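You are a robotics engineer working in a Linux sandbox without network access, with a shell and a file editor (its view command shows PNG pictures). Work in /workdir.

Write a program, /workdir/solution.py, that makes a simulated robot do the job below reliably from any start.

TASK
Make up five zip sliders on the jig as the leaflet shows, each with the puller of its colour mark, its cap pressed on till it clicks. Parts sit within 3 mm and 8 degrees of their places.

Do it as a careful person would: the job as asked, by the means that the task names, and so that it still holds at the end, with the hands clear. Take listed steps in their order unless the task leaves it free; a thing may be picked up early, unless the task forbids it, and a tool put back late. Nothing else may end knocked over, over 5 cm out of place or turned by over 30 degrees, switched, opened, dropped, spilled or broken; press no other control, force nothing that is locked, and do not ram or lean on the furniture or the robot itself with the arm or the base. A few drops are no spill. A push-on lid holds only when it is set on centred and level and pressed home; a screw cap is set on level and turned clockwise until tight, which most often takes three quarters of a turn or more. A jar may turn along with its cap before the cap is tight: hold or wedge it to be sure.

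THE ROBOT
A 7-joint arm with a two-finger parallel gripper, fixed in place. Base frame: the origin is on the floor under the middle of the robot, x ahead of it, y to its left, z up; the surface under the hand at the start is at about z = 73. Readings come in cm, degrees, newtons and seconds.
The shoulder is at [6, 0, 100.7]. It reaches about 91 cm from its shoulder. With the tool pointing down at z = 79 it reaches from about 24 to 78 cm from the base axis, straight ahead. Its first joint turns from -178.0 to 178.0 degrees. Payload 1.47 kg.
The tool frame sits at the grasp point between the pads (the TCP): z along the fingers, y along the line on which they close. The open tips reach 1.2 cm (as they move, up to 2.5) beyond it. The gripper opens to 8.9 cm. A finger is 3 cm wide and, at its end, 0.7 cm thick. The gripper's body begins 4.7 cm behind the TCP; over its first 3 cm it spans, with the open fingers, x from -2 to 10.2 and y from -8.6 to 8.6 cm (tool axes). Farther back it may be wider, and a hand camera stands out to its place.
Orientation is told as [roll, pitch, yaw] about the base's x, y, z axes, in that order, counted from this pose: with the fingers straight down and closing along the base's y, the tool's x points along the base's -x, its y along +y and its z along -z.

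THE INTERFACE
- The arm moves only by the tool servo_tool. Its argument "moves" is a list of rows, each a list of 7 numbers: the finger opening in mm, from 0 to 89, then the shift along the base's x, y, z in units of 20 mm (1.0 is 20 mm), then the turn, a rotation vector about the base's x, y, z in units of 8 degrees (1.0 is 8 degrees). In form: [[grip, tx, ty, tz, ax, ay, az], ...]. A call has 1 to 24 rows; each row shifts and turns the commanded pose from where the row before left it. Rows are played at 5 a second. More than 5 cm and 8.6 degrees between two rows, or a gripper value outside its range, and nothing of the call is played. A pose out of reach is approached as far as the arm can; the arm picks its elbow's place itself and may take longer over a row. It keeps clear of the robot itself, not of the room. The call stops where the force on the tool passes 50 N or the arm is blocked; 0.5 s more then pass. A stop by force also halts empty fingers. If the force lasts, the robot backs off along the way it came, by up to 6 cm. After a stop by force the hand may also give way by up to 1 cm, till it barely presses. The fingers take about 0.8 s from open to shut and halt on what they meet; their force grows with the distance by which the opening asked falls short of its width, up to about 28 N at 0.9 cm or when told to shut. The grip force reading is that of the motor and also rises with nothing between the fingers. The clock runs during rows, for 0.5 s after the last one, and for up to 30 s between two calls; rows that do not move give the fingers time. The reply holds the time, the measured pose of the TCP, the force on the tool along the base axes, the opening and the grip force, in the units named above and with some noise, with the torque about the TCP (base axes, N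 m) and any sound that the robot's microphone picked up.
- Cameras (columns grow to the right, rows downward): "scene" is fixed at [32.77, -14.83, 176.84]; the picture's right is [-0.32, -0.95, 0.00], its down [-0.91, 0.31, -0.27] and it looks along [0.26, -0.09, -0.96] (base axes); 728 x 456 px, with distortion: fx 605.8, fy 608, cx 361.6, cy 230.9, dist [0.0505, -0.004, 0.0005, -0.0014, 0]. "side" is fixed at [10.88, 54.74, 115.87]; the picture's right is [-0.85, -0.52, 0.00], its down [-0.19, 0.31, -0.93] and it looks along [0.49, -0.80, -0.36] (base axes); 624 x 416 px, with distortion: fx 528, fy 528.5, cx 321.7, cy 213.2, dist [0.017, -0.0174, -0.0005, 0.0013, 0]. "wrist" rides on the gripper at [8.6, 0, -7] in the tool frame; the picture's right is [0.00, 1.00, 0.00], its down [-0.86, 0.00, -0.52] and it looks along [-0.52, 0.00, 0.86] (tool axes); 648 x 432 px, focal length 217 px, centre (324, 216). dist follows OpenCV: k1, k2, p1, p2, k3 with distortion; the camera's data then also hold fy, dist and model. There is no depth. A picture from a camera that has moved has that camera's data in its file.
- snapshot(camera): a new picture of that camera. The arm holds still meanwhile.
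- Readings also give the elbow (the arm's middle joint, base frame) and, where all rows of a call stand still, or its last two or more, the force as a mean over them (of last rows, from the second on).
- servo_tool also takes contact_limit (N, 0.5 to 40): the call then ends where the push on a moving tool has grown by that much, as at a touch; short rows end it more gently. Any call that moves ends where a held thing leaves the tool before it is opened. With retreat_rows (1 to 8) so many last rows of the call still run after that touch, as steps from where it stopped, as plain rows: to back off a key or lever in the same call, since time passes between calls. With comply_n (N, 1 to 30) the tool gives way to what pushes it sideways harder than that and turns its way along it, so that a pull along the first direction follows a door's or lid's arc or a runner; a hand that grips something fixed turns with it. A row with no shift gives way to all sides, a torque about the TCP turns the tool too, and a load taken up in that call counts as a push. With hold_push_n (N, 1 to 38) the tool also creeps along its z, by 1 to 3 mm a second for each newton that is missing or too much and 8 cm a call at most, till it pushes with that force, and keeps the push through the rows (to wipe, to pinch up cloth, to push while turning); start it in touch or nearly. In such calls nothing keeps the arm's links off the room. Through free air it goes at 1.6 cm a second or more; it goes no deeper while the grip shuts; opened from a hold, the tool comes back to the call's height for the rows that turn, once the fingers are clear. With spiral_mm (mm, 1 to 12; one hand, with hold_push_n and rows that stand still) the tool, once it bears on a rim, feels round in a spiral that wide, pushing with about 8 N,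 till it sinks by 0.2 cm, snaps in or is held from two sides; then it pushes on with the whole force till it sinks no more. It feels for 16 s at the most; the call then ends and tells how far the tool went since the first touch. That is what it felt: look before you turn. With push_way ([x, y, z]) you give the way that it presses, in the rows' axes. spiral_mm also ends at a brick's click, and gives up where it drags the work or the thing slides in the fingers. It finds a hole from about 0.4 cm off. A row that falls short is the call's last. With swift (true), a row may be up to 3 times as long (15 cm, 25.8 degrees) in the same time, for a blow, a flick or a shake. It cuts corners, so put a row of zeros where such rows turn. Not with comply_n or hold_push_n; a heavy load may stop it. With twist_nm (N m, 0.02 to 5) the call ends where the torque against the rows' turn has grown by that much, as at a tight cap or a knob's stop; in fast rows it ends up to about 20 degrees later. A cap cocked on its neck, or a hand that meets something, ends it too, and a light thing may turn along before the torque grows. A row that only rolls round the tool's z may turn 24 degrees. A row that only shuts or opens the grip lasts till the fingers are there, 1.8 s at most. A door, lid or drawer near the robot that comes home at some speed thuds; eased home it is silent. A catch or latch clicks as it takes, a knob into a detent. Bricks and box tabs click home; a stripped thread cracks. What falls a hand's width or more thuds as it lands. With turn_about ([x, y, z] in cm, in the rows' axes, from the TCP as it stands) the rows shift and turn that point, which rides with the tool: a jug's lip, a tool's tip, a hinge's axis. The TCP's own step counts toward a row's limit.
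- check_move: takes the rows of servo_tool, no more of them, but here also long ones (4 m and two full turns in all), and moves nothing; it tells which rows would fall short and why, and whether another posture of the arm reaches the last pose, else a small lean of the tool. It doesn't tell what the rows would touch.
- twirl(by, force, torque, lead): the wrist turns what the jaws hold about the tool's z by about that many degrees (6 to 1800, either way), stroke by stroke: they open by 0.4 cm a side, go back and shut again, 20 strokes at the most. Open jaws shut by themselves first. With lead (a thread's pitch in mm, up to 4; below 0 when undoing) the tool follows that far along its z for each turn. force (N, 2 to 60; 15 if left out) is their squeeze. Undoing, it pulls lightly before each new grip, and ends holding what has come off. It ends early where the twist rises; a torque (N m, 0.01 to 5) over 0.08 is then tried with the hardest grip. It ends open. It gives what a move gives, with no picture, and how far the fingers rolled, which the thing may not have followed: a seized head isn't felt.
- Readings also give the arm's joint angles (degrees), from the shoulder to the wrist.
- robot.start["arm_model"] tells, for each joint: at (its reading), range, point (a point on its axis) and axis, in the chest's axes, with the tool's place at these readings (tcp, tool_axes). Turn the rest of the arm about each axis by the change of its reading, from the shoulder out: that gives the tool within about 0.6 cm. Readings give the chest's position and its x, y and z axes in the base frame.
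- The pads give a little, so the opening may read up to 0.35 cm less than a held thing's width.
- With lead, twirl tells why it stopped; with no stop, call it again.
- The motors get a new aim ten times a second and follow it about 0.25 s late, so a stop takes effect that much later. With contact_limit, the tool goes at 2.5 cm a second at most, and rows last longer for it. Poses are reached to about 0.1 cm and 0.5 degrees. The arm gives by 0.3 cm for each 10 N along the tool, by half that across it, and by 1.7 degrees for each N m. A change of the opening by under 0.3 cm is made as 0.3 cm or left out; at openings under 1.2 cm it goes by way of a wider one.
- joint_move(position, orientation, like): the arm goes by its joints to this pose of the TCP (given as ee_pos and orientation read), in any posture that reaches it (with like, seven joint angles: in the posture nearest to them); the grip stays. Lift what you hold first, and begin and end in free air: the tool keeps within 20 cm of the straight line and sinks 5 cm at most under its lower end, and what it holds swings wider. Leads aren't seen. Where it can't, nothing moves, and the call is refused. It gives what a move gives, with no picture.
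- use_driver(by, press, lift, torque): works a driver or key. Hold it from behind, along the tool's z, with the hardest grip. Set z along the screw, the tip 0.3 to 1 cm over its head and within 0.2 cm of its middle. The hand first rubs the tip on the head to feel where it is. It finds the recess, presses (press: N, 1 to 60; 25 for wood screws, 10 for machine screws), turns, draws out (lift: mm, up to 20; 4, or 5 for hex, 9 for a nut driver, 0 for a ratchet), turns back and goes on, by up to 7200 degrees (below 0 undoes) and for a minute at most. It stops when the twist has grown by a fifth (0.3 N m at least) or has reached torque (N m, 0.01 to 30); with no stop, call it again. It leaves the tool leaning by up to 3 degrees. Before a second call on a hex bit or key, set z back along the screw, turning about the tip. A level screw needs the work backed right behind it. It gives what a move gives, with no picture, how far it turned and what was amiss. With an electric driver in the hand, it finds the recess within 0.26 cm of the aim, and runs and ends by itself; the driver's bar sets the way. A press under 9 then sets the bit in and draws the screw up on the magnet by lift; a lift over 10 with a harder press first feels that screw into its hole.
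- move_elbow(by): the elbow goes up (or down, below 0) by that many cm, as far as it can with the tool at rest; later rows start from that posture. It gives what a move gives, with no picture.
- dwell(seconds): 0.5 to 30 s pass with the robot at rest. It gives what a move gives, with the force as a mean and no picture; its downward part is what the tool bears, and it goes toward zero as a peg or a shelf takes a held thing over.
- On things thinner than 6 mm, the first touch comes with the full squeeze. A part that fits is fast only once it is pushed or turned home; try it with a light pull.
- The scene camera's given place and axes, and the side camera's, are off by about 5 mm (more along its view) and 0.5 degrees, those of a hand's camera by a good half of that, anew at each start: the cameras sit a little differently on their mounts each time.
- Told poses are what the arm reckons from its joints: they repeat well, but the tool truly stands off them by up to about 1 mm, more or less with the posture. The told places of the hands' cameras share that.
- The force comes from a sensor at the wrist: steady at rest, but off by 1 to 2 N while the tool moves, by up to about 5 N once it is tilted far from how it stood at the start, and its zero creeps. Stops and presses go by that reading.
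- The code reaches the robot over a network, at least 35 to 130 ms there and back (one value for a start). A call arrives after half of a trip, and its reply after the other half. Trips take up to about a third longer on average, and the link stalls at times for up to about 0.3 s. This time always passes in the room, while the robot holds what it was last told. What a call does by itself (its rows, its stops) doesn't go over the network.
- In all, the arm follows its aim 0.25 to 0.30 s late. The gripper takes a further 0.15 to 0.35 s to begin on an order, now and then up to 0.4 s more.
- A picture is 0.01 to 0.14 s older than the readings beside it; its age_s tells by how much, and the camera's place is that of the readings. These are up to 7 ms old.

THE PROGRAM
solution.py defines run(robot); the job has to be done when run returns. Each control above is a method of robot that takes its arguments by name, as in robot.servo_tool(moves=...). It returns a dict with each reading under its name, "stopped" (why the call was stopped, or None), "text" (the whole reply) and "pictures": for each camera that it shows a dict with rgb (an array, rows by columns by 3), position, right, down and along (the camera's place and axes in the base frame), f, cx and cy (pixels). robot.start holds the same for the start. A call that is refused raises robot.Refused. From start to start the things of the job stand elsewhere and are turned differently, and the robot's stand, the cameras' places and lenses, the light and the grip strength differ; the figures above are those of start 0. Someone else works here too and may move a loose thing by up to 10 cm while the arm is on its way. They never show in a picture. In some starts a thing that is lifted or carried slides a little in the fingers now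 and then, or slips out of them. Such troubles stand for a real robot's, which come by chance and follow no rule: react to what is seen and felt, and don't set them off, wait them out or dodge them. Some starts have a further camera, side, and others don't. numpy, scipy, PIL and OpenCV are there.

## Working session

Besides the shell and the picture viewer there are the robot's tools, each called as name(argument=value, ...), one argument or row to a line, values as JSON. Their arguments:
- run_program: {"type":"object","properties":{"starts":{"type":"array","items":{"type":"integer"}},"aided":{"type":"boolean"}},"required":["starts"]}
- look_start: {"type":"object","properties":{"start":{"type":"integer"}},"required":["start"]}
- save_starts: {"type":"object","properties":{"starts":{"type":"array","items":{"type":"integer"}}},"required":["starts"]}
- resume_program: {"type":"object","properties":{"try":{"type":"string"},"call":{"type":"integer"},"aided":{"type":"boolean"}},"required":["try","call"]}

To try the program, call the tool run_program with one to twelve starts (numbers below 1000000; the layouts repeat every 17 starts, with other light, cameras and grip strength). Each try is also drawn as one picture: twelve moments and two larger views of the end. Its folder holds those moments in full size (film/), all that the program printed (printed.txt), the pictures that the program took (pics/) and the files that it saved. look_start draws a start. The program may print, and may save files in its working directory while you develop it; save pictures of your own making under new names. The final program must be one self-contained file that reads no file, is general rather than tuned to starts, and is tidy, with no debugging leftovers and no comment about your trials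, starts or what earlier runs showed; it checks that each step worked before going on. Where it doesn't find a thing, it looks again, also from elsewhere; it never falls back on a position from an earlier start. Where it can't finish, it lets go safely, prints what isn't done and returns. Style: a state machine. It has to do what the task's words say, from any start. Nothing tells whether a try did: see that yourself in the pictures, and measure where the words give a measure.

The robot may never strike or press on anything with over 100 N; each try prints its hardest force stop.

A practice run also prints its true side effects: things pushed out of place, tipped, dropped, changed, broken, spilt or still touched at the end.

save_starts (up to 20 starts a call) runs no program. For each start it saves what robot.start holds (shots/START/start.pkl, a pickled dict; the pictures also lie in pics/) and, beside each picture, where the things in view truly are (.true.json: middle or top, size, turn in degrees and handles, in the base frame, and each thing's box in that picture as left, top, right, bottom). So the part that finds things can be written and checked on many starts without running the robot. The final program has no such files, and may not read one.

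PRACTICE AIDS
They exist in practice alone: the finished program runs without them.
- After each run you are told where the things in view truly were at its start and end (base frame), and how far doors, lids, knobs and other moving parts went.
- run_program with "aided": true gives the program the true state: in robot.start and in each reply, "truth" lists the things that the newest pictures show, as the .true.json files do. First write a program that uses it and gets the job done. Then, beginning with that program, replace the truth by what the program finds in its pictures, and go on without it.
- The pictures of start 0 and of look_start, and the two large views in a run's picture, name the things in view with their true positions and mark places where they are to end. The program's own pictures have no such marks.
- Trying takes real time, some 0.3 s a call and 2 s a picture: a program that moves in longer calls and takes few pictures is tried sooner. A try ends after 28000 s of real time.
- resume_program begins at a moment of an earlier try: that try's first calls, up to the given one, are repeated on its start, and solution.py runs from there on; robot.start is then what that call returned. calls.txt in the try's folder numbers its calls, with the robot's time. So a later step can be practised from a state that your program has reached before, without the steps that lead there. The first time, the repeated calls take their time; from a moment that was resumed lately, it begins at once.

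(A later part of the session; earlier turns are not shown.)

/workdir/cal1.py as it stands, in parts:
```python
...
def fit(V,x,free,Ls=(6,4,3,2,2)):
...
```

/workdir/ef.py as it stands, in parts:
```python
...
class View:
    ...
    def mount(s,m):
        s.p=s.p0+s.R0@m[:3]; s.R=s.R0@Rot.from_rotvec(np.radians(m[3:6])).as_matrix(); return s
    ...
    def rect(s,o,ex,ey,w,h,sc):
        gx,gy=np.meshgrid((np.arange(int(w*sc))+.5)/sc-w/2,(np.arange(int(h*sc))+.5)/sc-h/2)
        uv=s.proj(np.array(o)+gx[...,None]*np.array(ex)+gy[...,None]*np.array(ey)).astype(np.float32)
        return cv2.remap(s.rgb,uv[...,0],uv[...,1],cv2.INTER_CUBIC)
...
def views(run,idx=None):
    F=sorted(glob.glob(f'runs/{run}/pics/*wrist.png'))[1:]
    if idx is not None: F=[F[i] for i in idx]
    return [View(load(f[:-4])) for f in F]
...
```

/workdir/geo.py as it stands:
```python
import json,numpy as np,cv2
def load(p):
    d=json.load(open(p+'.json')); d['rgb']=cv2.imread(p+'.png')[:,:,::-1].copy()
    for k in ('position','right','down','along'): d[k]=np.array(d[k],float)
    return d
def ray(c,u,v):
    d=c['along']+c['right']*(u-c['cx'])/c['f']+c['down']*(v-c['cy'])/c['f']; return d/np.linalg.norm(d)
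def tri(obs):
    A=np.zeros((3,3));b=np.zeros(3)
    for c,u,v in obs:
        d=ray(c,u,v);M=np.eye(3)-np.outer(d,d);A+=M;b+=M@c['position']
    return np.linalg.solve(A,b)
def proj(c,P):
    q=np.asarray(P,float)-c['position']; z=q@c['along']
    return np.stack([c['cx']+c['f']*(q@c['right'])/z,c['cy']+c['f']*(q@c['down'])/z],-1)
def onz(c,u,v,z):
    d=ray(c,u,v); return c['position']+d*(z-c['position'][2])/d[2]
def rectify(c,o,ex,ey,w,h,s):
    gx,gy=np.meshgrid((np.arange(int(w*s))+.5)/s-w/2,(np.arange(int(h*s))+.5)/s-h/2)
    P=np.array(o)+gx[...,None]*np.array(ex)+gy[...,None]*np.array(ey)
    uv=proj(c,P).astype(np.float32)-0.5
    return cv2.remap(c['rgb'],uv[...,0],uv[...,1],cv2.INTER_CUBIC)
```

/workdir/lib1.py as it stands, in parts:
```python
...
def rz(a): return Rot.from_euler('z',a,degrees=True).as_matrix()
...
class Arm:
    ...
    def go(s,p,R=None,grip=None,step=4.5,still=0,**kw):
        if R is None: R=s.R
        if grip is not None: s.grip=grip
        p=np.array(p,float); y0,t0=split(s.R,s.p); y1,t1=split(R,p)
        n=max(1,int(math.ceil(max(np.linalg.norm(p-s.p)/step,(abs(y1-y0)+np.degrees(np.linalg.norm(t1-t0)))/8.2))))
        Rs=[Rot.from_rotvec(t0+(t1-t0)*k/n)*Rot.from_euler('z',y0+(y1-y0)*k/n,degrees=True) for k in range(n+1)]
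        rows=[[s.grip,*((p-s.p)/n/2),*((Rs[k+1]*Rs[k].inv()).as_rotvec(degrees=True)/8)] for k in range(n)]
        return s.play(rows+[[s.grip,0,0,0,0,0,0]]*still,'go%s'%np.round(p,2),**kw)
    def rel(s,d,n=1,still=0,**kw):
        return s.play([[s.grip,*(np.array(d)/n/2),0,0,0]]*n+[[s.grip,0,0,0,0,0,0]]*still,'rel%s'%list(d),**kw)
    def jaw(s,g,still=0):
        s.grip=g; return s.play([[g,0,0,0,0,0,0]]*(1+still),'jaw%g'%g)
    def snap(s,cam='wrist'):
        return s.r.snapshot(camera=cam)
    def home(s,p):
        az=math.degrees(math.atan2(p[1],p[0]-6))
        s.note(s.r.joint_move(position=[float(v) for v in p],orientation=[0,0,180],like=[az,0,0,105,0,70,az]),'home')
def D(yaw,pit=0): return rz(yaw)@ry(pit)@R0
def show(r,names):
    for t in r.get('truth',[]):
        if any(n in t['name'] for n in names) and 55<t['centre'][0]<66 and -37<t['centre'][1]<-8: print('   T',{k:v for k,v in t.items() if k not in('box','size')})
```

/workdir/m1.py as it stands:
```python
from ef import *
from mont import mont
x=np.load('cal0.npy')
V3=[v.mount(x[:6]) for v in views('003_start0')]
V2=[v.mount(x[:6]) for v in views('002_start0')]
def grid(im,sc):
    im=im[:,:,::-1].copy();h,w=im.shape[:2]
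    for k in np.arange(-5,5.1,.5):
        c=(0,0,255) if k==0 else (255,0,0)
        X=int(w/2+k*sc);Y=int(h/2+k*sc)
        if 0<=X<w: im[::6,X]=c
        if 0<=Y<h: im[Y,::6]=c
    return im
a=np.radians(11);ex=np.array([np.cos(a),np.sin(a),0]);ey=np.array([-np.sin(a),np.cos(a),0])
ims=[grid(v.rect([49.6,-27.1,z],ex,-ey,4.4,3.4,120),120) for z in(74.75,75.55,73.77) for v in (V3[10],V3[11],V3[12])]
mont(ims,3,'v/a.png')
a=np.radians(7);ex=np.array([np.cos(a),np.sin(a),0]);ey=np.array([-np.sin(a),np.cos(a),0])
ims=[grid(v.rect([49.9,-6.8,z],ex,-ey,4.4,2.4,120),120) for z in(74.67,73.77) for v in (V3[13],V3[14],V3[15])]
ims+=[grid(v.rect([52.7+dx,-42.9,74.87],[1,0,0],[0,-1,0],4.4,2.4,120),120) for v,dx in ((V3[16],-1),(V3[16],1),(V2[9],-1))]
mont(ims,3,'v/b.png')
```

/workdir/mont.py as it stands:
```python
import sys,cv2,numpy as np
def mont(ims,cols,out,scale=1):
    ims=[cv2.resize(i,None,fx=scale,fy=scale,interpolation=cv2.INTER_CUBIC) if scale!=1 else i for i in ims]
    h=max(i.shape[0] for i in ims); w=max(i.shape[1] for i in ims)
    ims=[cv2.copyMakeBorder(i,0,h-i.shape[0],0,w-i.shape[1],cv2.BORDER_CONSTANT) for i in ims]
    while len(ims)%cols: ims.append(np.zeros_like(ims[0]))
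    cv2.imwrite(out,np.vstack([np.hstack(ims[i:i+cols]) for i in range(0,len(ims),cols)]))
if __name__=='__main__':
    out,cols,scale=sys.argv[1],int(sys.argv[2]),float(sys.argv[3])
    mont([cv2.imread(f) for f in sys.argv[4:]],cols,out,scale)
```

```bash
cd /workdir; head -62 runs/005_start0/printed.txt | cut -c1-260
```

```text
start 0.0 [28.42, -23.63, 100.23] [0.0, 0.1, 0.1] F [0.0, 0.0, 0.0] o 8.87 0.1  
home 4.0 [45.02, -19.98, 94.97] [0.1, 0.1, -179.9] F [0.0, 0.0, 0.0] o 8.87 0.1  
go[ 49.58 -27.13  80.  ] 8.8 [49.67, -27.11, 80.09] [0.1, 0.0, 11.1] F [0.0, -0.1, 0.1] o 1.6 0.0  
go[ 49.58 -27.13  77.88] 9.8 [49.53, -27.22, 77.87] [0.1, 0.0, 11.1] F [0.0, 0.1, -0.1] o 1.6 0.0  
rel[0, 0, -1] 12.0 [49.55, -27.18, 77.34] [0.1, 0.0, 11.1] F [0.1, 0.4, 0.4] o 1.6 0.8 stopped in row 8: the force on the tool changed by as much as was asked; the commanded pose now lies on the row's line, as far along as the tool got ["stopped in row 8: the 
rel[0, 0, 0.08] 12.8 [49.57, -27.19, 77.45] [0.1, 0.0, 11.1] F [0.1, 0.2, 0.0] o 1.6 0.0  
jaw0 14.4 [49.56, -27.18, 77.45] [-0.2, -0.4, 11.1] F [0.1, 0.0, 0.0] o 0.47 26.6  ['mean force: [0.12, -0.03, 0.04]']
rel[0, 0, 3] 15.5 [49.49, -27.17, 80.44] [0.0, -0.1, 11.0] F [0.0, -0.1, 0.0] o 0.47 26.3  
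go[ 56.35 -22.4   79.08] 20.4 [56.5, -22.37, 79.19] [-0.1, 0.0, 179.7] F [0.5, 0.0, -0.1] o 0.47 26.6  
go[ 56.55 -22.4   78.58] 21.2 [56.5, -22.37, 78.57] [-0.1, 0.1, -179.9] F [-0.1, 0.1, -0.2] o 0.47 26.6  
rel[0, 0, -1] 23.0 [56.54, -22.39, 78.3] [-0.1, 0.0, -179.9] F [0.1, 0.1, 0.0] o 0.47 26.3 stopped in row 5: the force on the tool changed by as much as was asked; the commanded pose now lies on the row's line, as far along as the tool got ["stopped in row 5: 
rel[0, 0, 0.04] 23.8 [56.53, -22.39, 78.3] [-0.1, 0.0, -179.9] F [0.0, 0.0, -0.1] o 0.47 26.2  
   T {'name': 'zip slider', 'centre': [56.5, -22.5, 75.6], 'yaw': -90.0, 'tilt': 0, 'foot_top_z': [74.7, 76.5]}
go[ 56.95 -22.4   78.3 ] 24.9 [56.9, -22.38, 78.27] [-0.1, 0.0, -179.9] F [0.0, 0.2, -0.1] o 0.47 26.3  
rel[0.25, 0, 0] 26.0 [57.15, -22.36, 78.28] [-0.1, 0.0, -179.9] F [-0.1, 0.1, 0.1] o 0.47 26.4  
rel[0.25, 0, 0] 27.0 [57.41, -22.34, 78.27] [-0.1, 0.0, -179.9] F [-0.1, 0.0, 0.0] o 0.47 26.5  
rel[0.25, 0, 0] 28.1 [57.69, -22.39, 78.25] [0.0, 0.0, -179.9] F [-0.2, -0.4, 0.3] o 0.47 26.4  
rel[0.25, 0, 0] 29.1 [57.93, -22.39, 78.25] [-0.1, 0.1, -179.9] F [0.2, -0.8, -0.1] o 0.47 27.1  
rel[0.25, 0, 0] 30.1 [58.13, -22.38, 78.27] [-0.1, 0.0, -179.9] F [-0.1, -1.1, -0.2] o 0.47 26.6  
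rel[0.25, 0, 0] 31.2 [58.44, -22.38, 78.27] [-0.1, 0.0, -179.8] F [0.0, -0.4, 0.5] o 0.47 26.1  
rel[0.25, 0, 0] 32.2 [58.66, -22.36, 78.26] [-0.1, 0.0, -179.9] F [0.0, -0.6, -0.1] o 0.47 26.5  
rel[0.25, 0, 0] 33.2 [58.9, -22.37, 78.29] [-0.1, 0.0, -179.9] F [-0.1, -1.0, -0.1] o 0.47 26.1  
rel[0.25, 0, 0] 34.3 [59.12, -22.39, 78.25] [-0.1, -0.2, -179.9] F [-2.2, 0.0, 0.8] o 0.47 26.5  
rel[0.25, 0, 0] 35.3 [59.14, -22.4, 78.24] [-0.2, -0.5, -179.9] F [-7.2, 1.1, 2.7] o 0.47 27.2  
rel[0.25, 0, 0] 36.3 [59.17, -22.4, 78.25] [-0.3, -0.8, -180.0] F [-11.1, 1.2, 3.5] o 0.47 26.5  
rel[0.25, 0, 0] 37.4 [59.35, -22.44, 78.25] [-0.2, -0.9, 180.0] F [-11.8, 0.8, 4.0] o 0.47 26.6  
   T {'name': 'zip slider', 'centre': [59.2, -22.5, 75.6], 'yaw': -90.0, 'tilt': 1, 'foot_top_z': [74.7, 76.5]}
rel[-0.15, 0, 0] 38.7 [59.35, -22.44, 78.25] [-0.2, -0.6, 180.0] F [-10.3, 0.9, 4.4] o 0.47 26.7  ['mean force: [-10.42, 0.99, 4.51]']
rel[-0.1, 0, 0] 39.9 [59.35, -22.44, 78.25] [-0.2, -0.5, 180.0] F [-7.2, -0.1, 1.6] o 0.47 26.9  ['mean force: [-7.25, -0.09, 1.68]']
jaw14 41.6 [59.35, -22.44, 78.25] [-0.2, -0.5, 180.0] F [0.1, 0.0, -0.1] o 1.41 0.0  ['mean force: [-0.32, -0.05, -0.06]']
rel[0, 0, 3] 42.4 [59.62, -22.35, 81.28] [0.0, -0.1, 180.0] F [0.3, 0.1, -0.1] o 1.41 0.0  
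   T {'name': 'zip slider', 'centre': [59.2, -22.5, 75.6], 'yaw': -90.0, 'tilt': 0, 'foot_top_z': [74.7, 76.5]}
go[ 59.62 -22.35  83.28] 43.4 [59.65, -22.29, 83.26] [0.0, -0.1, 180.0] F [0.2, 0.0, 0.0] o 1.41 0.0  
go[ 53.32 -54.8   80.  ] 45.8 [53.2, -54.82, 80.01] [-0.1, 0.2, -177.9] F [0.0, -0.2, -0.2] o 2.79 0.0  
go[ 53.32 -54.8   76.78] 46.7 [53.39, -54.8, 77.06] [0.0, 0.0, -178.0] F [-0.5, -0.3, 3.7] o 2.79 0.0  
jaw0 49.0 [53.49, -54.73, 77.1] [0.0, 0.1, -177.9] F [-0.1, 0.9, 4.6] o 1.6 27.7  ['mean force: [-0.46, 0.92, 4.6]']
rel[0, 0, 3] 49.8 [53.41, -54.68, 79.51] [0.1, -0.2, -177.9] F [0.2, 0.0, -1.0] o 1.6 27.7  
go[ 62.28 -22.4   80.5 ] 52.4 [62.35, -22.49, 80.71] [0.1, -0.1, -179.9] F [0.1, -0.1, -0.2] o 1.6 27.8  
go[ 62.28 -22.4   79.08] 53.2 [62.33, -22.49, 79.11] [-0.1, 0.0, -180.0] F [0.1, -0.2, -0.1] o 1.6 27.8  
rel[0, 0, -1.5] 55.6 [62.27, -22.38, 78.15] [-0.2, 0.0, 180.0] F [0.1, -0.1, 0.3] o 1.6 27.2 stopped in row 9: the force on the tool changed by as much as was asked; the commanded pose now lies on the row's line, as far along as the tool got ["stopped in row 9
   T {'name': 'green enamel puller', 'centre': [61.5, -22.5, 75.9], 'yaw': -90.0, 'tilt': 0, 'foot_top_z': [75.7, 76.1]}
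   T {'name': 'zip slider', 'centre': [59.2, -22.5, 75.6], 'yaw': -90.0, 'tilt': 0, 'foot_top_z': [74.7, 76.5]}
jaw24 57.3 [62.27, -22.38, 78.15] [-0.2, 0.0, 180.0] F [0.1, -0.2, 0.2] o 2.39 0.0  ['mean force: [0.09, -0.14, 0.16]']
rel[0, 0, 3] 58.3 [62.25, -22.42, 81.19] [-0.1, 0.0, 180.0] F [0.1, -0.1, 0.0] o 2.39 0.0  
   T {'name': 'green enamel puller', 'centre': [61.5, -22.5, 75.9], 'yaw': -90.0, 'tilt': 0, 'foot_top_z': [75.7, 76.1]}
   T {'name': 'zip slider', 'centre': [59.2, -22.5, 75.6], 'yaw': -90.0, 'tilt': 0, 'foot_top_z': [74.7, 76.5]}
go[49.92 -6.82 81.  ] 60.0 [49.9, -6.75, 80.91] [0.0, 0.1, -173.2] F [0.4, 0.2, 0.1] o 2.13 0.0  
go[49.92 -6.82 76.53] 60.9 [50.0, -6.87, 76.58] [0.0, 0.0, -173.2] F [0.1, 0.0, -0.1] o 2.13 0.1  
jaw0 62.8 [49.96, -6.86, 76.55] [0.0, 0.1, -173.0] F [0.1, 0.0, 0.2] o 1.01 28.1  ['mean force: [0.02, -0.01, 0.15]']
rel[0, 0, 3] 63.6 [50.01, -6.87, 79.56] [0.0, 0.2, -173.1] F [0.0, 0.1, 0.0] o 1.01 27.1  
go[ 59.29 -22.4   81.  ] 65.3 [59.29, -22.51, 81.06] [-0.2, -0.2, -179.6] F [0.0, 0.1, 0.1] o 1.01 27.8  
go[ 59.29 -22.4   79.43] 67.0 [59.39, -22.37, 79.48] [-0.1, 0.1, 179.8] F [-0.1, 0.0, -0.1] o 1.01 27.9  
rel[0, 0, -0.15] 68.9 [59.23, -22.32, 79.22] [-0.1, 0.0, 179.8] F [-0.1, 0.0, 0.2] o 1.01 27.9  
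rel[0, 0, -0.15] 70.0 [59.24, -22.31, 79.14] [-0.1, 0.1, 179.8] F [0.1, 0.0, 0.1] o 1.01 28.2  
rel[0, 0, -0.15] 71.0 [59.26, -22.33, 78.96] [0.0, 0.1, 179.8] F [0.3, -0.4, 1.0] o 1.01 27.9  
rel[0, 0, -0.15] 72.0 [59.28, -22.35, 78.94] [0.0, 0.1, 179.8] F [-0.9, 0.0, 3.7] o 1.01 28.1  
rel[0, 0, -0.15] 73.1 [59.31, -22.37, 78.94] [0.0, 0.1, 179.8] F [-1.6, 0.4, 5.5] o 1.01 27.8  
rel[0, 0, -0.15] 74.1 [59.31, -22.37, 78.94] [0.0, 0.2, 179.8] F [-1.3, 0.4, 6.7] o 1.01 28.1  
rel[0, 0, -0.15] 75.2 [59.33, -22.38, 78.94] [0.0, 0.2, 179.8] F [-2.8, 1.0, 10.0] o 1.01 27.8  
rel[0, 0, -0.15] 76.2 [59.36, -22.39, 78.93] [0.0, 0.1, 179.8] F [-3.5, 1.3, 11.6] o 1.01 27.5  
rel[0, 0, -0.15] 77.2 [59.39, -22.41, 78.95] [0.0, 0.1, 179.8] F [-5.0, 1.9, 15.0] o 1.01 27.3  
rel[0, 0, -0.15] 78.3 [59.39, -22.42, 78.94] [0.1, 0.2, 179.8] F [-4.4, 1.7, 16.0] o 1.01 27.9  
```

```bash
cd /workdir; python3 -c "
import cv2,glob,numpy as np
from mont import mont
F=sorted(glob.glob('runs/005_start0/pics/*wrist.png'))[1:]
print(len(F))
ims=[np.uint8(255*(cv2.imread(f)[195:305,264:384]/255)**.7) for f in F[:-1]]+[cv2.resize(cv2.imread(F[-1])[30:250,200:440][::-1,::-1],(120,110),interpolation=cv2.INTER_AREA)]
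mont(ims,5,'v/a.png',2.8)
"; cat runs/005_start0/calls.txt | awk '{printf "%s:%s ",$1,substr($4,1,3)}'; grep -m1 "stopped in row" runs/005_start0/printed.txt
```

```text
18
1:joi 2:ser 3:ser 4:sna 5:ser 6:ser 7:ser 8:sna 9:ser 10:sna 11:ser 12:ser 13:sna 14:ser 15:ser 16:sna 17:ser 18:ser 19:ser 20:ser 21:ser 22:ser 23:ser 24:ser 25:ser 26:ser 27:ser 28:ser 29:ser 30:sna 31:ser 32:ser 33:ser 34:ser 35:sna 36:ser 37:ser 38:ser 39:sna 40:ser 41:ser 42:sna 43:ser 44:ser 45:sna 46:ser 47:sna 48:ser 49:ser 50:sna 51:ser 52:ser 53:sna 54:ser 55:ser 56:sna 57:ser 58:ser 59:sna 60:ser 61:ser 62:ser 63:ser 64:ser 65:ser 66:ser 67:ser 68:ser 69:ser 70:ser 71:ser 72:sna 73:ser 74:ser 75:sna 76:ser 77:ser 78:sna 79:ser rel[0, 0, -1] 12.0 [49.55, -27.18, 77.34] [0.1, 0.0, 11.1] F [0.1, 0.4, 0.4] o 1.6 0.8 stopped in row 8: the force on the tool changed by as much as was asked; the commanded pose now lies on the row's line, as far along as the tool got ["stopped in row 8: the force on the tool changed by as much as was asked; the commanded pose now lies on the row's line, as far along as the tool got"]
```

View /workdir/v/a.png

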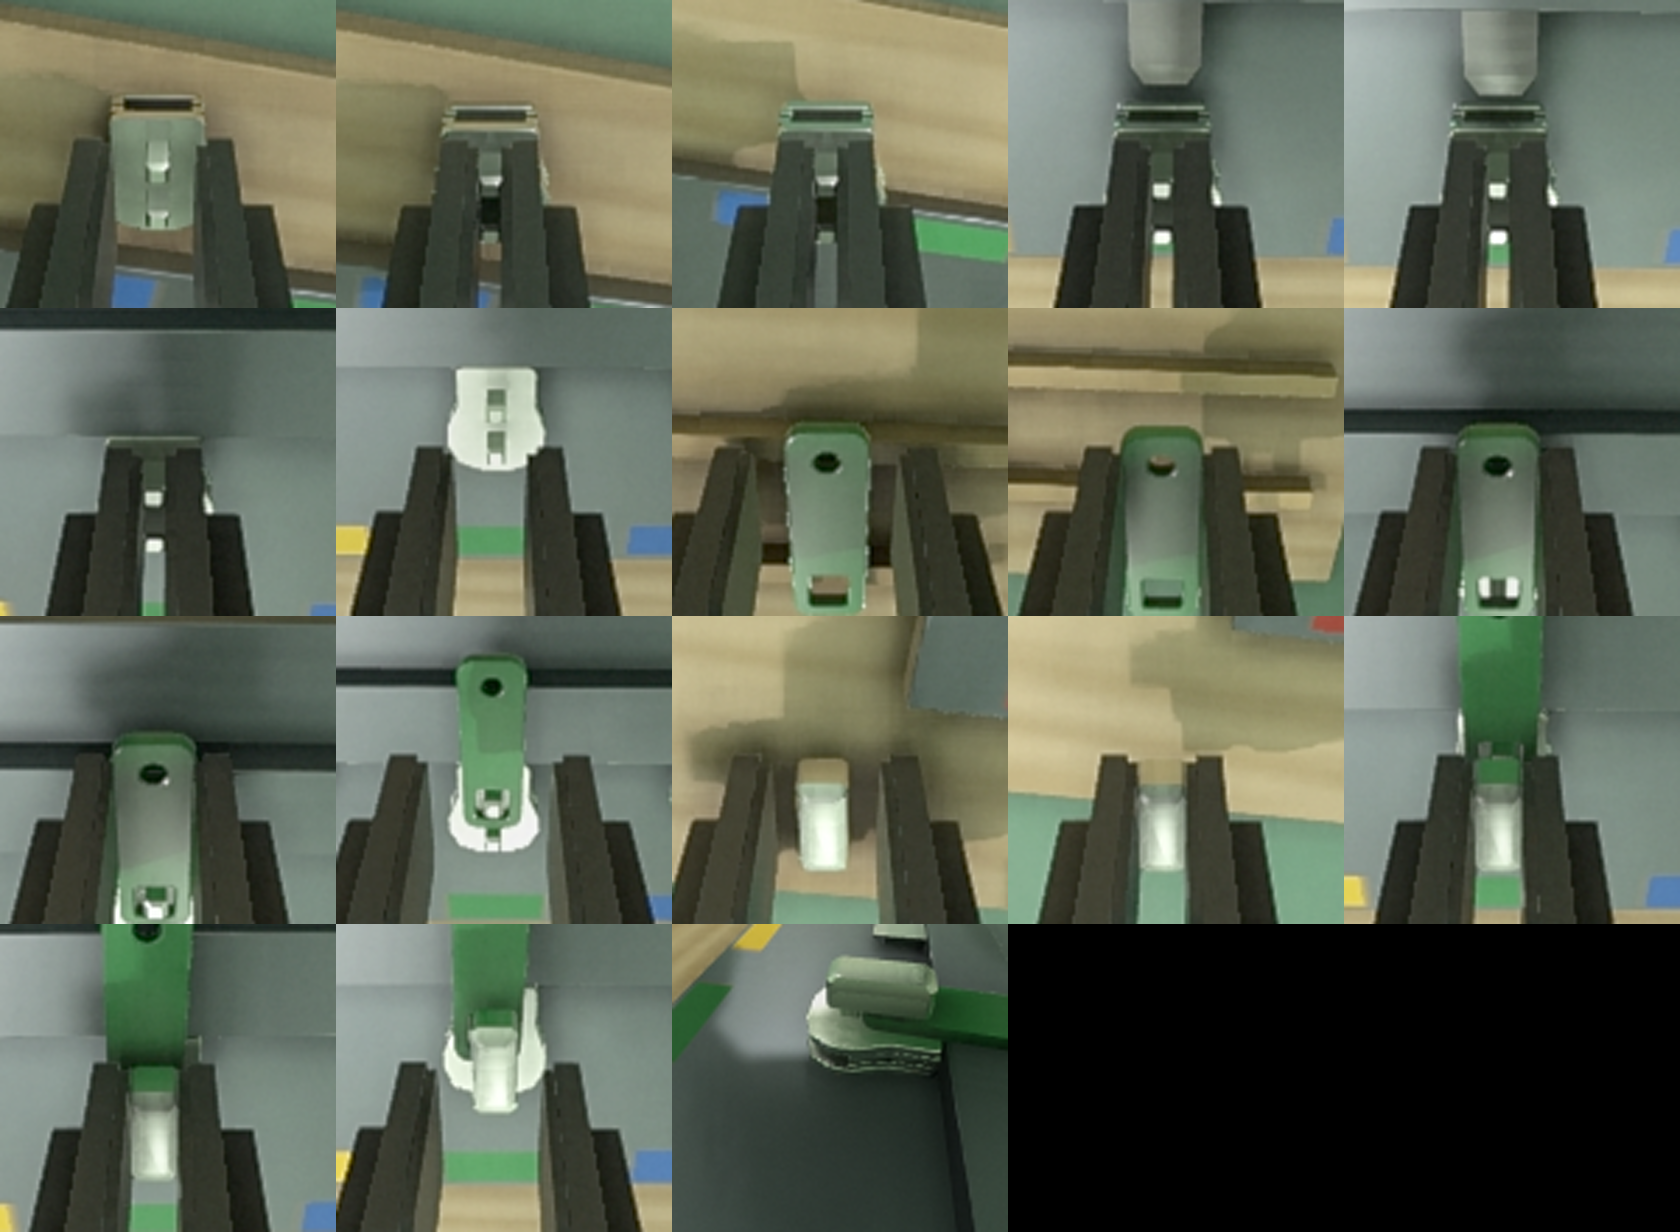

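```bash
cd /workdir; sed -i 's/print(tag,l\[.t.\]\(.*\)l\[.stopped.\] or ..,extra or ..)/print(tag,l["t"]\1[e[:230] for e in extra] or "")/' lib1.py; grep -n "print(tag" lib1.py; cat > e1.py <<'E'
def run(robot):
    a=Arm(robot); a.grip=0
    def fine(p,n=3):
        for k in range(n): a.go(p,D(180),still=1)
    z=79.45
    for dx,dy in ((0,0),(.1,0),(0,.1),(0,-.15),(.15,0),(-.15,0),(0,.25),(.3,0),(-.3,0)):
        p=np.array([59.26+dx,-22.39+dy,z]); print('---',dx,dy)
        fine(p,2)
        a.rel([0,0,-1],10,contact_limit=4)
        a.rel([0,0,.7])
    fine([59.26,-22.39,z],2)
    a.rel([0,0,-1],10,contact_limit=4)
    for F in (12,15,18,21,24,27):
        l=a.rel([0,0,0],5,hold_push_n=F)
        if 'snap' in l['text']: break
    print(l)
    a.rel([0,0,.3],3,contact_limit=3)
    a.jaw(20); a.rel([0,0,3]); show(a.snap(),['zip','pul','cap'])
E
sed -i 's/    print(l)/    print({k:v for k,v in l.items() if k not in ("truth","text","pictures")})/' e1.py
cat lib1.py e1.py > solution.py
```

```text
19:        print(tag,l["t"],l['ee_pos'],l['orientation'],'F',l['contact_force'],'o',l['opening'],l['grip_force'],[e[:230] for e in extra] or "")
```

resume_program(
  try="005_start0",
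  call=58,
  aided=true,
)

```text
start 0: the program ran to its end; ended at 129 s after 47 calls; force stops 0; side effects: none; picture: runs/006_start0/film.png
truly, at the start (base frame, cm): zip slider middle [65.1, 3.3, 74.8], turned -85.0 degrees; red enamel puller middle [52.7, -48.9, 74.8], turned -87.0 degrees; zip slider middle [48.0, 15.5, 74.6], turned -29.0 degrees; yellow enamel puller middle [63.7, -43.5, 74.8], turned -91.0 degrees; zip slider middle [69.7, 14.7, 74.8], turned 62.0 degrees; green enamel puller middle [52.7, -54.9, 74.8], turned -88.0 degrees; zip slider middle [49.6, -27.2, 74.8], turned 101.0 degrees; blue enamel puller middle [52.7, -43.0, 74.8], turned -90.0 degrees; zip slider middle [57.7, 12.1, 74.8], turned 120.0 degrees; orange enamel puller middle [63.7, -50.4, 74.8], turned -88.0 degrees; slider cap middle [72.4, -8.2, 74.3], turned -156.0 degrees; slider cap middle [69.6, 0.1, 74.3], turned -112.0 degrees; slider cap middle [57.3, 0.0, 74.3], turned 38.0 degrees; slider cap middle [74.3, -22.0, 73.4], turned 64.0 degrees; slider cap middle [49.9, -6.9, 74.3], turned 97.0 degrees; slider jig middle [59.3, -22.5, 74.8], turned -90.0 degrees
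truly, at the end (base frame, cm): zip slider middle [65.1, 3.3, 74.8], turned -85.0 degrees; red enamel puller middle [52.7, -48.9, 74.8], turned -87.0 degrees; zip slider middle [48.0, 15.5, 74.6], turned -29.0 degrees; yellow enamel puller middle [63.7, -43.5, 74.8], turned -91.0 degrees; zip slider middle [69.7, 14.7, 74.8], turned 62.0 degrees; green enamel puller middle [61.8, -22.4, 75.9], turned -91.0 degrees; zip slider middle [59.1, -22.5, 75.6], turned -90.0 degrees; blue enamel puller middle [52.7, -43.0, 74.8], turned -90.0 degrees; zip slider middle [57.7, 12.1, 74.8], turned 120.0 degrees; orange enamel puller middle [63.7, -50.4, 74.8], turned -88.0 degrees; slider cap middle [72.4, -8.2, 74.3], turned -156.0 degrees; slider cap middle [69.6, 0.1, 74.3], turned -112.0 degrees; slider cap middle [57.3, 0.0, 74.3], turned 38.0 degrees; slider cap middle [74.3, -22.0, 73.4], turned 64.0 degrees; slider cap middle [59.2, -22.5, 76.6], turned 90.0 degrees; slider jig middle [59.6, -22.5, 74.8], turned -90.0 degrees
ommanded pose now lies on the row's line, as far along as the tool got"]
rel[0, 0, 0.7] 114.8 [58.98, -22.41, 79.81] [-0.4, -0.2, 179.8] F [-0.2, -0.1, 0.0] o 1.01 28.0 
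go[ 59.26 -22.39  79.45] 115.8 [59.21, -22.4, 79.4] [0.3, 0.2, -179.7] F [-0.1, 0.0, 0.1] o 1.01 28.0 
go[ 59.26 -22.39  79.45] 116.9 [59.36, -22.32, 79.4] [0.1, -0.3, -179.7] F [-0.2, -0.2, 0.0] o 1.01 27.5 
rel[0, 0, -1] 119.4 [59.38, -22.38, 78.94] [0.1, -0.3, -179.7] F [-0.1, -0.1, 0.8] o 1.01 27.4 ["stopped in row 10: the force on the tool changed by as much as was asked; the commanded pose now lies on the row's line, as far along as the tool got"]
rel[0, 0, 0] 121.0 [59.43, -22.4, 78.91] [0.2, -0.2, -179.7] F [-4.1, 1.6, 11.6] o 1.01 28.0 ['mean force: [-3.74, 1.48, 10.64]']
rel[0, 0, 0] 122.7 [59.45, -22.44, 78.93] [0.0, -0.2, 179.9] F [-5.5, 2.7, 14.9] o 1.01 27.8 ['mean force: [-5.27, 2.06, 14.35]']
rel[0, 0, 0] 124.3 [59.46, -22.46, 78.92] [0.0, -0.1, 179.7] F [-5.5, 1.1, 17.4] o 1.01 28.2 ['mean force: [-5.57, 1.36, 16.96]']
rel[0, 0, 0] 125.9 [59.45, -22.49, 78.68] [-0.1, 0.2, 179.8] F [-8.6, 2.4, 21.4] o 1.01 28.3 ['mean force: [-7.54, 2.05, 19.75]', 'heard: snap']
{'stopped': None, 't': 125.9, 'ee_pos': [59.45, -22.49, 78.68], 'orientation': [-0.1, 0.2, 179.8], 'contact_force': [-8.6, 2.4, 21.4], 'mean force': [-7.54, 2.05, 19.75], 'moment': [0.11, 0.22, 0.03], 'opening': 1.01, 'grip_force': 28.3, 'joint angles': [-23.8, 33.9, 1.0, 101.1, -0.6, 44.9, -22.3], 'elbow': [25.0, -8.3, 122.12], "joints allow a turn about the tool's z of": [230.0, -180.0], 'chest position': [-0.04, 0.03, 100.7], 'chest axes': [[1.0, 0.0, 0.0006], [0.0, 1.0, -0.0002], [-0.0006, 0.0002, 1.0]], 'heard': 'snap'}
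rel[0, 0, 0.3] 126.9 [59.37, -22.4, 78.74] [0.0, 0.2, 179.8] F [0.2, -0.6, 0.7] o 1.01 27.8 ["stopped in row 2: the force on the tool changed by as much as was asked; the commanded pose now lies on the row's line, as far along as the tool got"]
jaw20 128.1 [59.28, -22.37, 78.71] [-0.2, -0.3, 179.8] F [-0.2, -0.2, 0.2] o 1.99 0.0 ['mean force: [-0.12, -0.42, 0.43]']
rel[0, 0, 3] 129.1 [59.27, -22.36, 81.72] [-0.2, -0.3, 179.8] F [-0.3, -0.1, 0.2] o 1.99 0.0 
   T {'name': 'green enamel puller', 'centre': [61.8, -22.4, 75.9], 'yaw': -91.0, 'tilt': 0, 'foot_top_z': [75.7, 76.1]}
   T {'name': 'zip slider', 'centre': [59.1, -22.5, 75.6], 'yaw': -90.0, 'tilt': 0, 'foot_top_z': [74.7, 76.5]}
   T {'name': 'slider cap', 'centre': [59.2, -22.5, 76.6], 'yaw': 90.0, 'tilt': 0, 'foot_top_z': [76.1, 77.0]}
```

```bash
cd /workdir; head -46 runs/006*/printed.txt | sed 's/stopped in row/SR/; s/: the force on the tool changed.*//' | cut -c1-150
```

```text
start 67.0 [59.37, -22.37, 79.49] [-0.1, 0.1, 179.8] F [-0.1, 0.0, -0.1] o 1.01 28.2 
--- 0 0
go[ 59.26 -22.39  79.45] 68.0 [59.22, -22.33, 79.38] [0.4, -0.1, 179.8] F [-0.1, 0.0, 0.2] o 1.01 27.9 
go[ 59.26 -22.39  79.45] 69.9 [59.19, -22.36, 79.36] [-0.1, 0.0, 179.8] F [0.0, -0.2, 0.2] o 1.01 28.0 
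rel[0, 0, -1] 72.3 [59.24, -22.39, 78.93] [-0.1, 0.0, 179.8] F [-0.3, 0.1, 0.6] o 1.01 28.1 ["SR 9
rel[0, 0, 0.7] 73.1 [59.18, -22.36, 79.59] [-0.1, 0.0, 179.8] F [0.0, -0.1, -0.1] o 1.01 28.2 
--- 0.1 0
go[ 59.36 -22.39  79.45] 74.2 [59.39, -22.45, 79.48] [-0.1, 0.0, -179.7] F [0.0, -0.1, 0.0] o 1.01 27.8 
go[ 59.36 -22.39  79.45] 75.2 [59.29, -22.39, 79.47] [-0.1, 0.0, -179.7] F [-0.1, -0.1, 0.1] o 1.01 28.0 
rel[0, 0, -1] 77.8 [59.37, -22.41, 78.84] [-0.1, 0.0, -179.7] F [-0.2, 0.0, 0.9] o 1.01 27.8 ["SR 10
rel[0, 0, 0.7] 78.8 [59.34, -22.42, 79.56] [-0.1, 0.0, -179.7] F [0.1, 0.0, 0.1] o 1.01 27.9 
--- 0 0.1
go[ 59.26 -22.29  79.45] 79.9 [59.22, -22.29, 79.45] [-0.1, 0.0, 179.8] F [0.0, -0.1, 0.1] o 1.01 28.0 
go[ 59.26 -22.29  79.45] 80.9 [59.25, -22.21, 79.44] [0.4, -0.1, 179.8] F [0.0, 0.1, 0.3] o 1.01 27.7 
rel[0, 0, -1] 83.3 [59.35, -22.35, 78.95] [0.4, -0.1, 179.8] F [0.1, -0.7, 1.0] o 1.01 27.9 ["SR 9
rel[0, 0, 0.7] 84.1 [59.27, -22.23, 79.62] [0.4, -0.1, 179.9] F [-0.1, -0.2, 0.0] o 1.01 27.5 
--- 0 -0.15
go[ 59.26 -22.54  79.45] 85.2 [59.23, -22.55, 79.44] [-0.1, 0.0, 179.8] F [0.0, -0.1, 0.3] o 1.01 28.4 
go[ 59.26 -22.54  79.45] 86.2 [59.32, -22.58, 79.46] [-0.1, 0.0, -179.7] F [-0.2, 0.0, 0.2] o 1.01 27.7 
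rel[0, 0, -1] 88.5 [59.34, -22.6, 79.1] [-0.1, 0.0, -179.7] F [-0.2, 0.1, 0.7] o 1.01 27.5 ["SR 8
rel[0, 0, 0.7] 89.3 [59.29, -22.58, 79.74] [-0.1, 0.0, -179.7] F [-0.1, -0.2, 0.3] o 1.01 28.4 
--- 0.15 0
go[ 59.41 -22.39  79.45] 90.3 [59.36, -22.38, 79.5] [-0.1, 0.0, 179.8] F [-0.3, -0.2, 0.1] o 1.01 27.7 
go[ 59.41 -22.39  79.45] 91.4 [59.48, -22.42, 79.41] [-0.1, 0.0, 179.8] F [-0.2, -0.1, 0.1] o 1.01 27.9 
rel[0, 0, -1] 93.5 [59.48, -22.44, 79.09] [-0.1, 0.0, 179.8] F [-0.3, -0.1, 0.8] o 1.01 28.3 ["SR 8
rel[0, 0, 0.7] 94.4 [59.47, -22.4, 79.79] [-0.1, 0.0, 179.8] F [-0.1, 0.0, 0.2] o 1.01 28.0 
--- -0.15 0
go[ 59.11 -22.39  79.45] 95.4 [59.14, -22.33, 79.44] [0.4, -0.2, -179.7] F [0.1, 0.1, 0.3] o 1.01 27.7 
go[ 59.11 -22.39  79.45] 96.5 [59.04, -22.37, 79.44] [-0.2, 0.3, 179.9] F [-0.1, 0.1, 0.2] o 1.01 28.8 
rel[0, 0, -1] 98.9 [59.12, -22.39, 78.85] [-0.2, 0.2, 179.9] F [-0.2, 0.1, 0.7] o 1.01 28.1 ["SR 9
rel[0, 0, 0.7] 99.7 [59.05, -22.39, 79.47] [-0.2, 0.2, 179.9] F [-0.1, -0.1, 0.0] o 1.01 28.2 
--- 0 0.25
go[ 59.26 -22.14  79.45] 100.7 [59.28, -22.13, 79.5] [0.3, 0.1, -179.7] F [-0.2, -0.1, 0.1] o 1.01 27.9 
go[ 59.26 -22.14  79.45] 101.8 [59.28, -22.13, 79.51] [-0.2, 0.3, 179.8] F [-0.1, 0.0, 0.0] o 1.01 28.4 
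rel[0, 0, -1] 104.0 [59.33, -22.18, 79.09] [-0.2, 0.3, 179.8] F [-0.1, 0.0, 0.7] o 1.01 28.1 ["SR 8
rel[0, 0, 0.7] 104.8 [59.29, -22.17, 79.8] [-0.2, 0.2, 179.8] F [-0.2, -0.1, 0.2] o 1.01 27.3 
--- 0.3 0
go[ 59.56 -22.39  79.45] 105.8 [59.54, -22.38, 79.46] [0.1, -0.4, 179.8] F [0.0, -0.1, 0.1] o 1.01 28.3 
go[ 59.56 -22.39  79.45] 106.9 [59.59, -22.39, 79.47] [-0.2, 0.3, -179.7] F [-0.2, 0.0, 0.0] o 1.01 27.9 
rel[0, 0, -1] 109.0 [59.64, -22.42, 79.09] [-0.2, 0.3, -179.7] F [-0.1, 0.1, 0.8] o 1.01 27.7 ["SR 8
rel[0, 0, 0.7] 109.8 [59.56, -22.4, 79.79] [-0.2, 0.3, -179.7] F [-0.3, -0.1, 0.3] o 1.01 27.7 
--- -0.3 0
go[ 58.96 -22.39  79.45] 110.8 [58.94, -22.4, 79.45] [0.3, 0.1, 179.8] F [0.0, 0.1, 0.2] o 1.01 28.4 
go[ 58.96 -22.39  79.45] 111.9 [58.95, -22.41, 79.44] [-0.4, -0.2, 179.8] F [-0.1, -0.1, 0.2] o 1.01 27.7 
rel[0, 0, -1] 114.0 [59.02, -22.43, 79.07] [-0.4, -0.2, 179.8] F [-0.2, 0.1, 0.7] o 1.01 27.9 ["SR 7
rel[0, 0, 0.7] 114.8 [58.98, -22.41, 79.81] [-0.4, -0.2, 179.8] F [-0.2, -0.1, 0.0] o 1.01 28.0 
```

```bash
cd /workdir; cat > m2.py <<'E'
from ef import *
from mont import mont
import cal1
from m1 import grid
x=np.load('cal0.npy')
V=views('005_start0');V6=views('006_start0')
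ims=[]
for v in (V[3],V[6],V[11],V[16],V[17],V6[-1] if V6 else View(load(sorted(glob.glob('runs/006_start0/pics/*wrist.png'))[-1][:-4]))):
    y,r,obs,K=cal1.fit([v],x,np.array([6,7,9]),(8,5,3,2,2)); print(y[6:10].round(3))
    v.mount(x[:6]); ims.append(grid(v.rect(y[6:9]+[.5,0,1.0],[1,0,0],[0,-1,0],7,4,100),100))
mont(ims,2,'v/a.png')
v=V[17]; cv2.imwrite('v/b.png',cv2.resize(np.uint8(255*(v.rgb[90:250,230:420][::-1,::-1,::-1]/255)**.7),None,fx=5,fy=5,interpolation=cv2.INTER_CUBIC))
E
python3 m2.py 2>&1 | tail
```

```text
[ 59.357 -22.413  74.566   0.136]
[ 59.581 -22.479  74.566   0.111]
[ 5.9520e+01 -2.2403e+01  7.4566e+01  3.0000e-02]
[ 5.9556e+01 -2.2421e+01  7.4566e+01  6.6000e-02]
[ 5.9541e+01 -2.2372e+01  7.4566e+01  3.0000e-03]
[ 5.9564e+01 -2.2461e+01  7.4566e+01  6.2000e-02]
```

View /workdir/v/a.png

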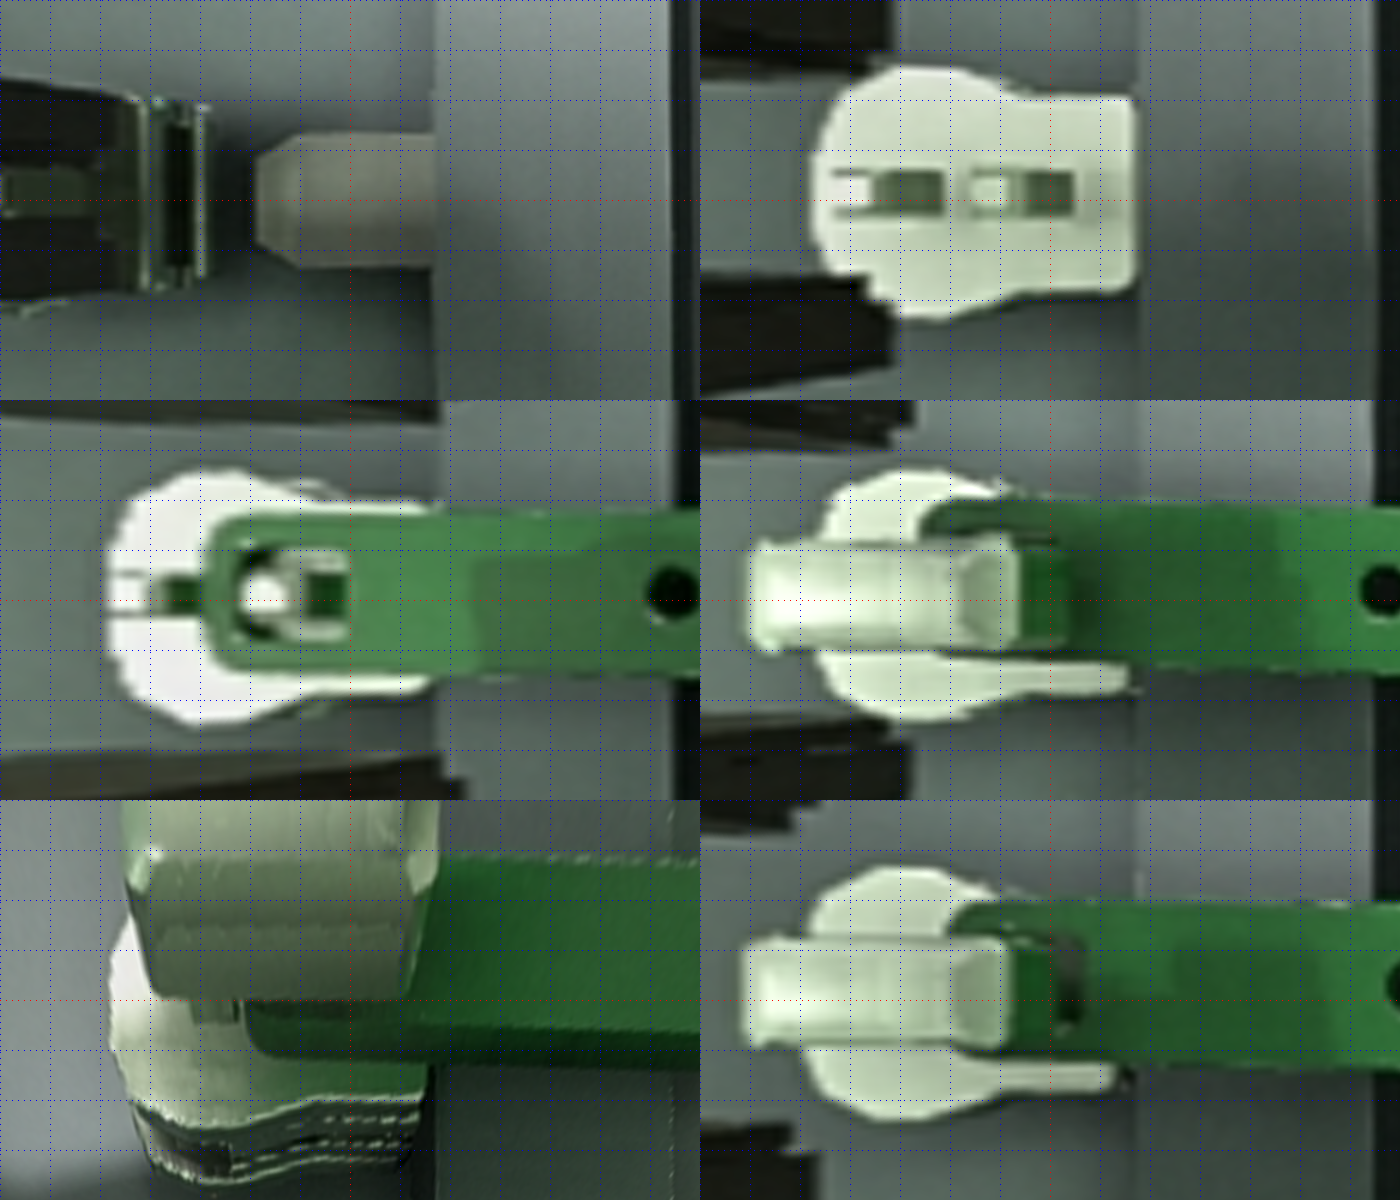

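View /workdir/v/b.png

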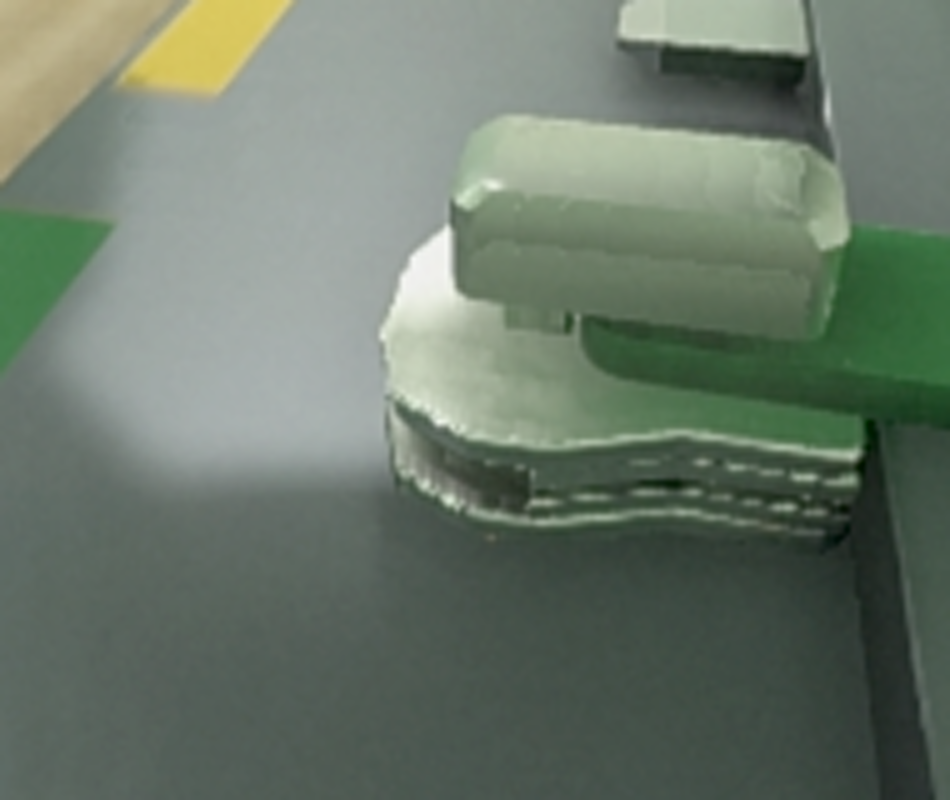

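```bash
cd /workdir; cat > e1.py <<'E'
import io,contextlib,json
def run(robot):
    log=[]
    with contextlib.redirect_stdout(io.StringIO()):
        a=Arm(robot); T={}
        def snap(tag,cam='wrist'):
            r=a.snap(cam); log.append((tag,r['pictures'][cam],a.last['ee_pos'],a.last['orientation']))
            for t in r['truth']: T[(t['name'],round(t['centre'][0]),round(t['centre'][1]))]=t
        for t in robot.start['truth']: T[(t['name'],round(t['centre'][0]),round(t['centre'][1]))]=t
        g=[t for t in T.values() if 'green' in t['name']][0]['centre']; J=np.array([g[0]+6.6,g[1]+32.4,74.7])
        def cam(c,R): a.go(np.array(c)-R@[8.6,0,-7],R,still=1)
        a.home([45,-5,102])
        cam([58,-5,112],D(180,28)); snap('first')
        for dy in (32,8,-22):
            cam([J[0]+4,J[1]+dy,98],D(180,20)); snap('survey')
        for yaw,dx,dy,z in ((180,3,0,92),(110,1,-5,87),(250,1,5,87),(180,2,0,86)):
            cam(J+[dx,dy,z-74.7],D(yaw)); snap('cal')
        a.go(J+[-3,0,3.3],D(180),grip=10,still=3); l=a.rel([0,0,-1.5],15,contact_limit=2); touch=l['ee_pos']; a.rel([0,0,3]); a.jaw(89)
        cam(J+[-1,-26,11.5],D(180)); snap('pul')
        cam(J+[9,-25,11.5],D(180)); snap('pul')
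        parts=sorted([t for t in T.values() if 'slider' in t['name'] and 'jig' not in t['name']],key=lambda t:math.atan2(t['centre'][1]-J[1]+15,t['centre'][0]-J[0]-1) if t['centre'][1]>J[1]-15 else 0)
        for i,t in enumerate(parts):
            P=np.array(t['centre']); az=math.degrees(math.atan2(P[1],P[0]-6))
            for o,l in ((3.5,-5),(-1,0),(3.5,5)):
                c=P+rz(az)@[o,l,0]; c[2]=85.6
                cam(c,D(180+az)); snap(('part',t))
        a.rel([-4,0,8],2)
    pickle.dump(dict(log=log,J=J,touch=touch),open('data.pkl','wb'))
    print(len(parts),touch)
E
cat lib1.py e1.py > solution.py
```

```text
(no output)
```

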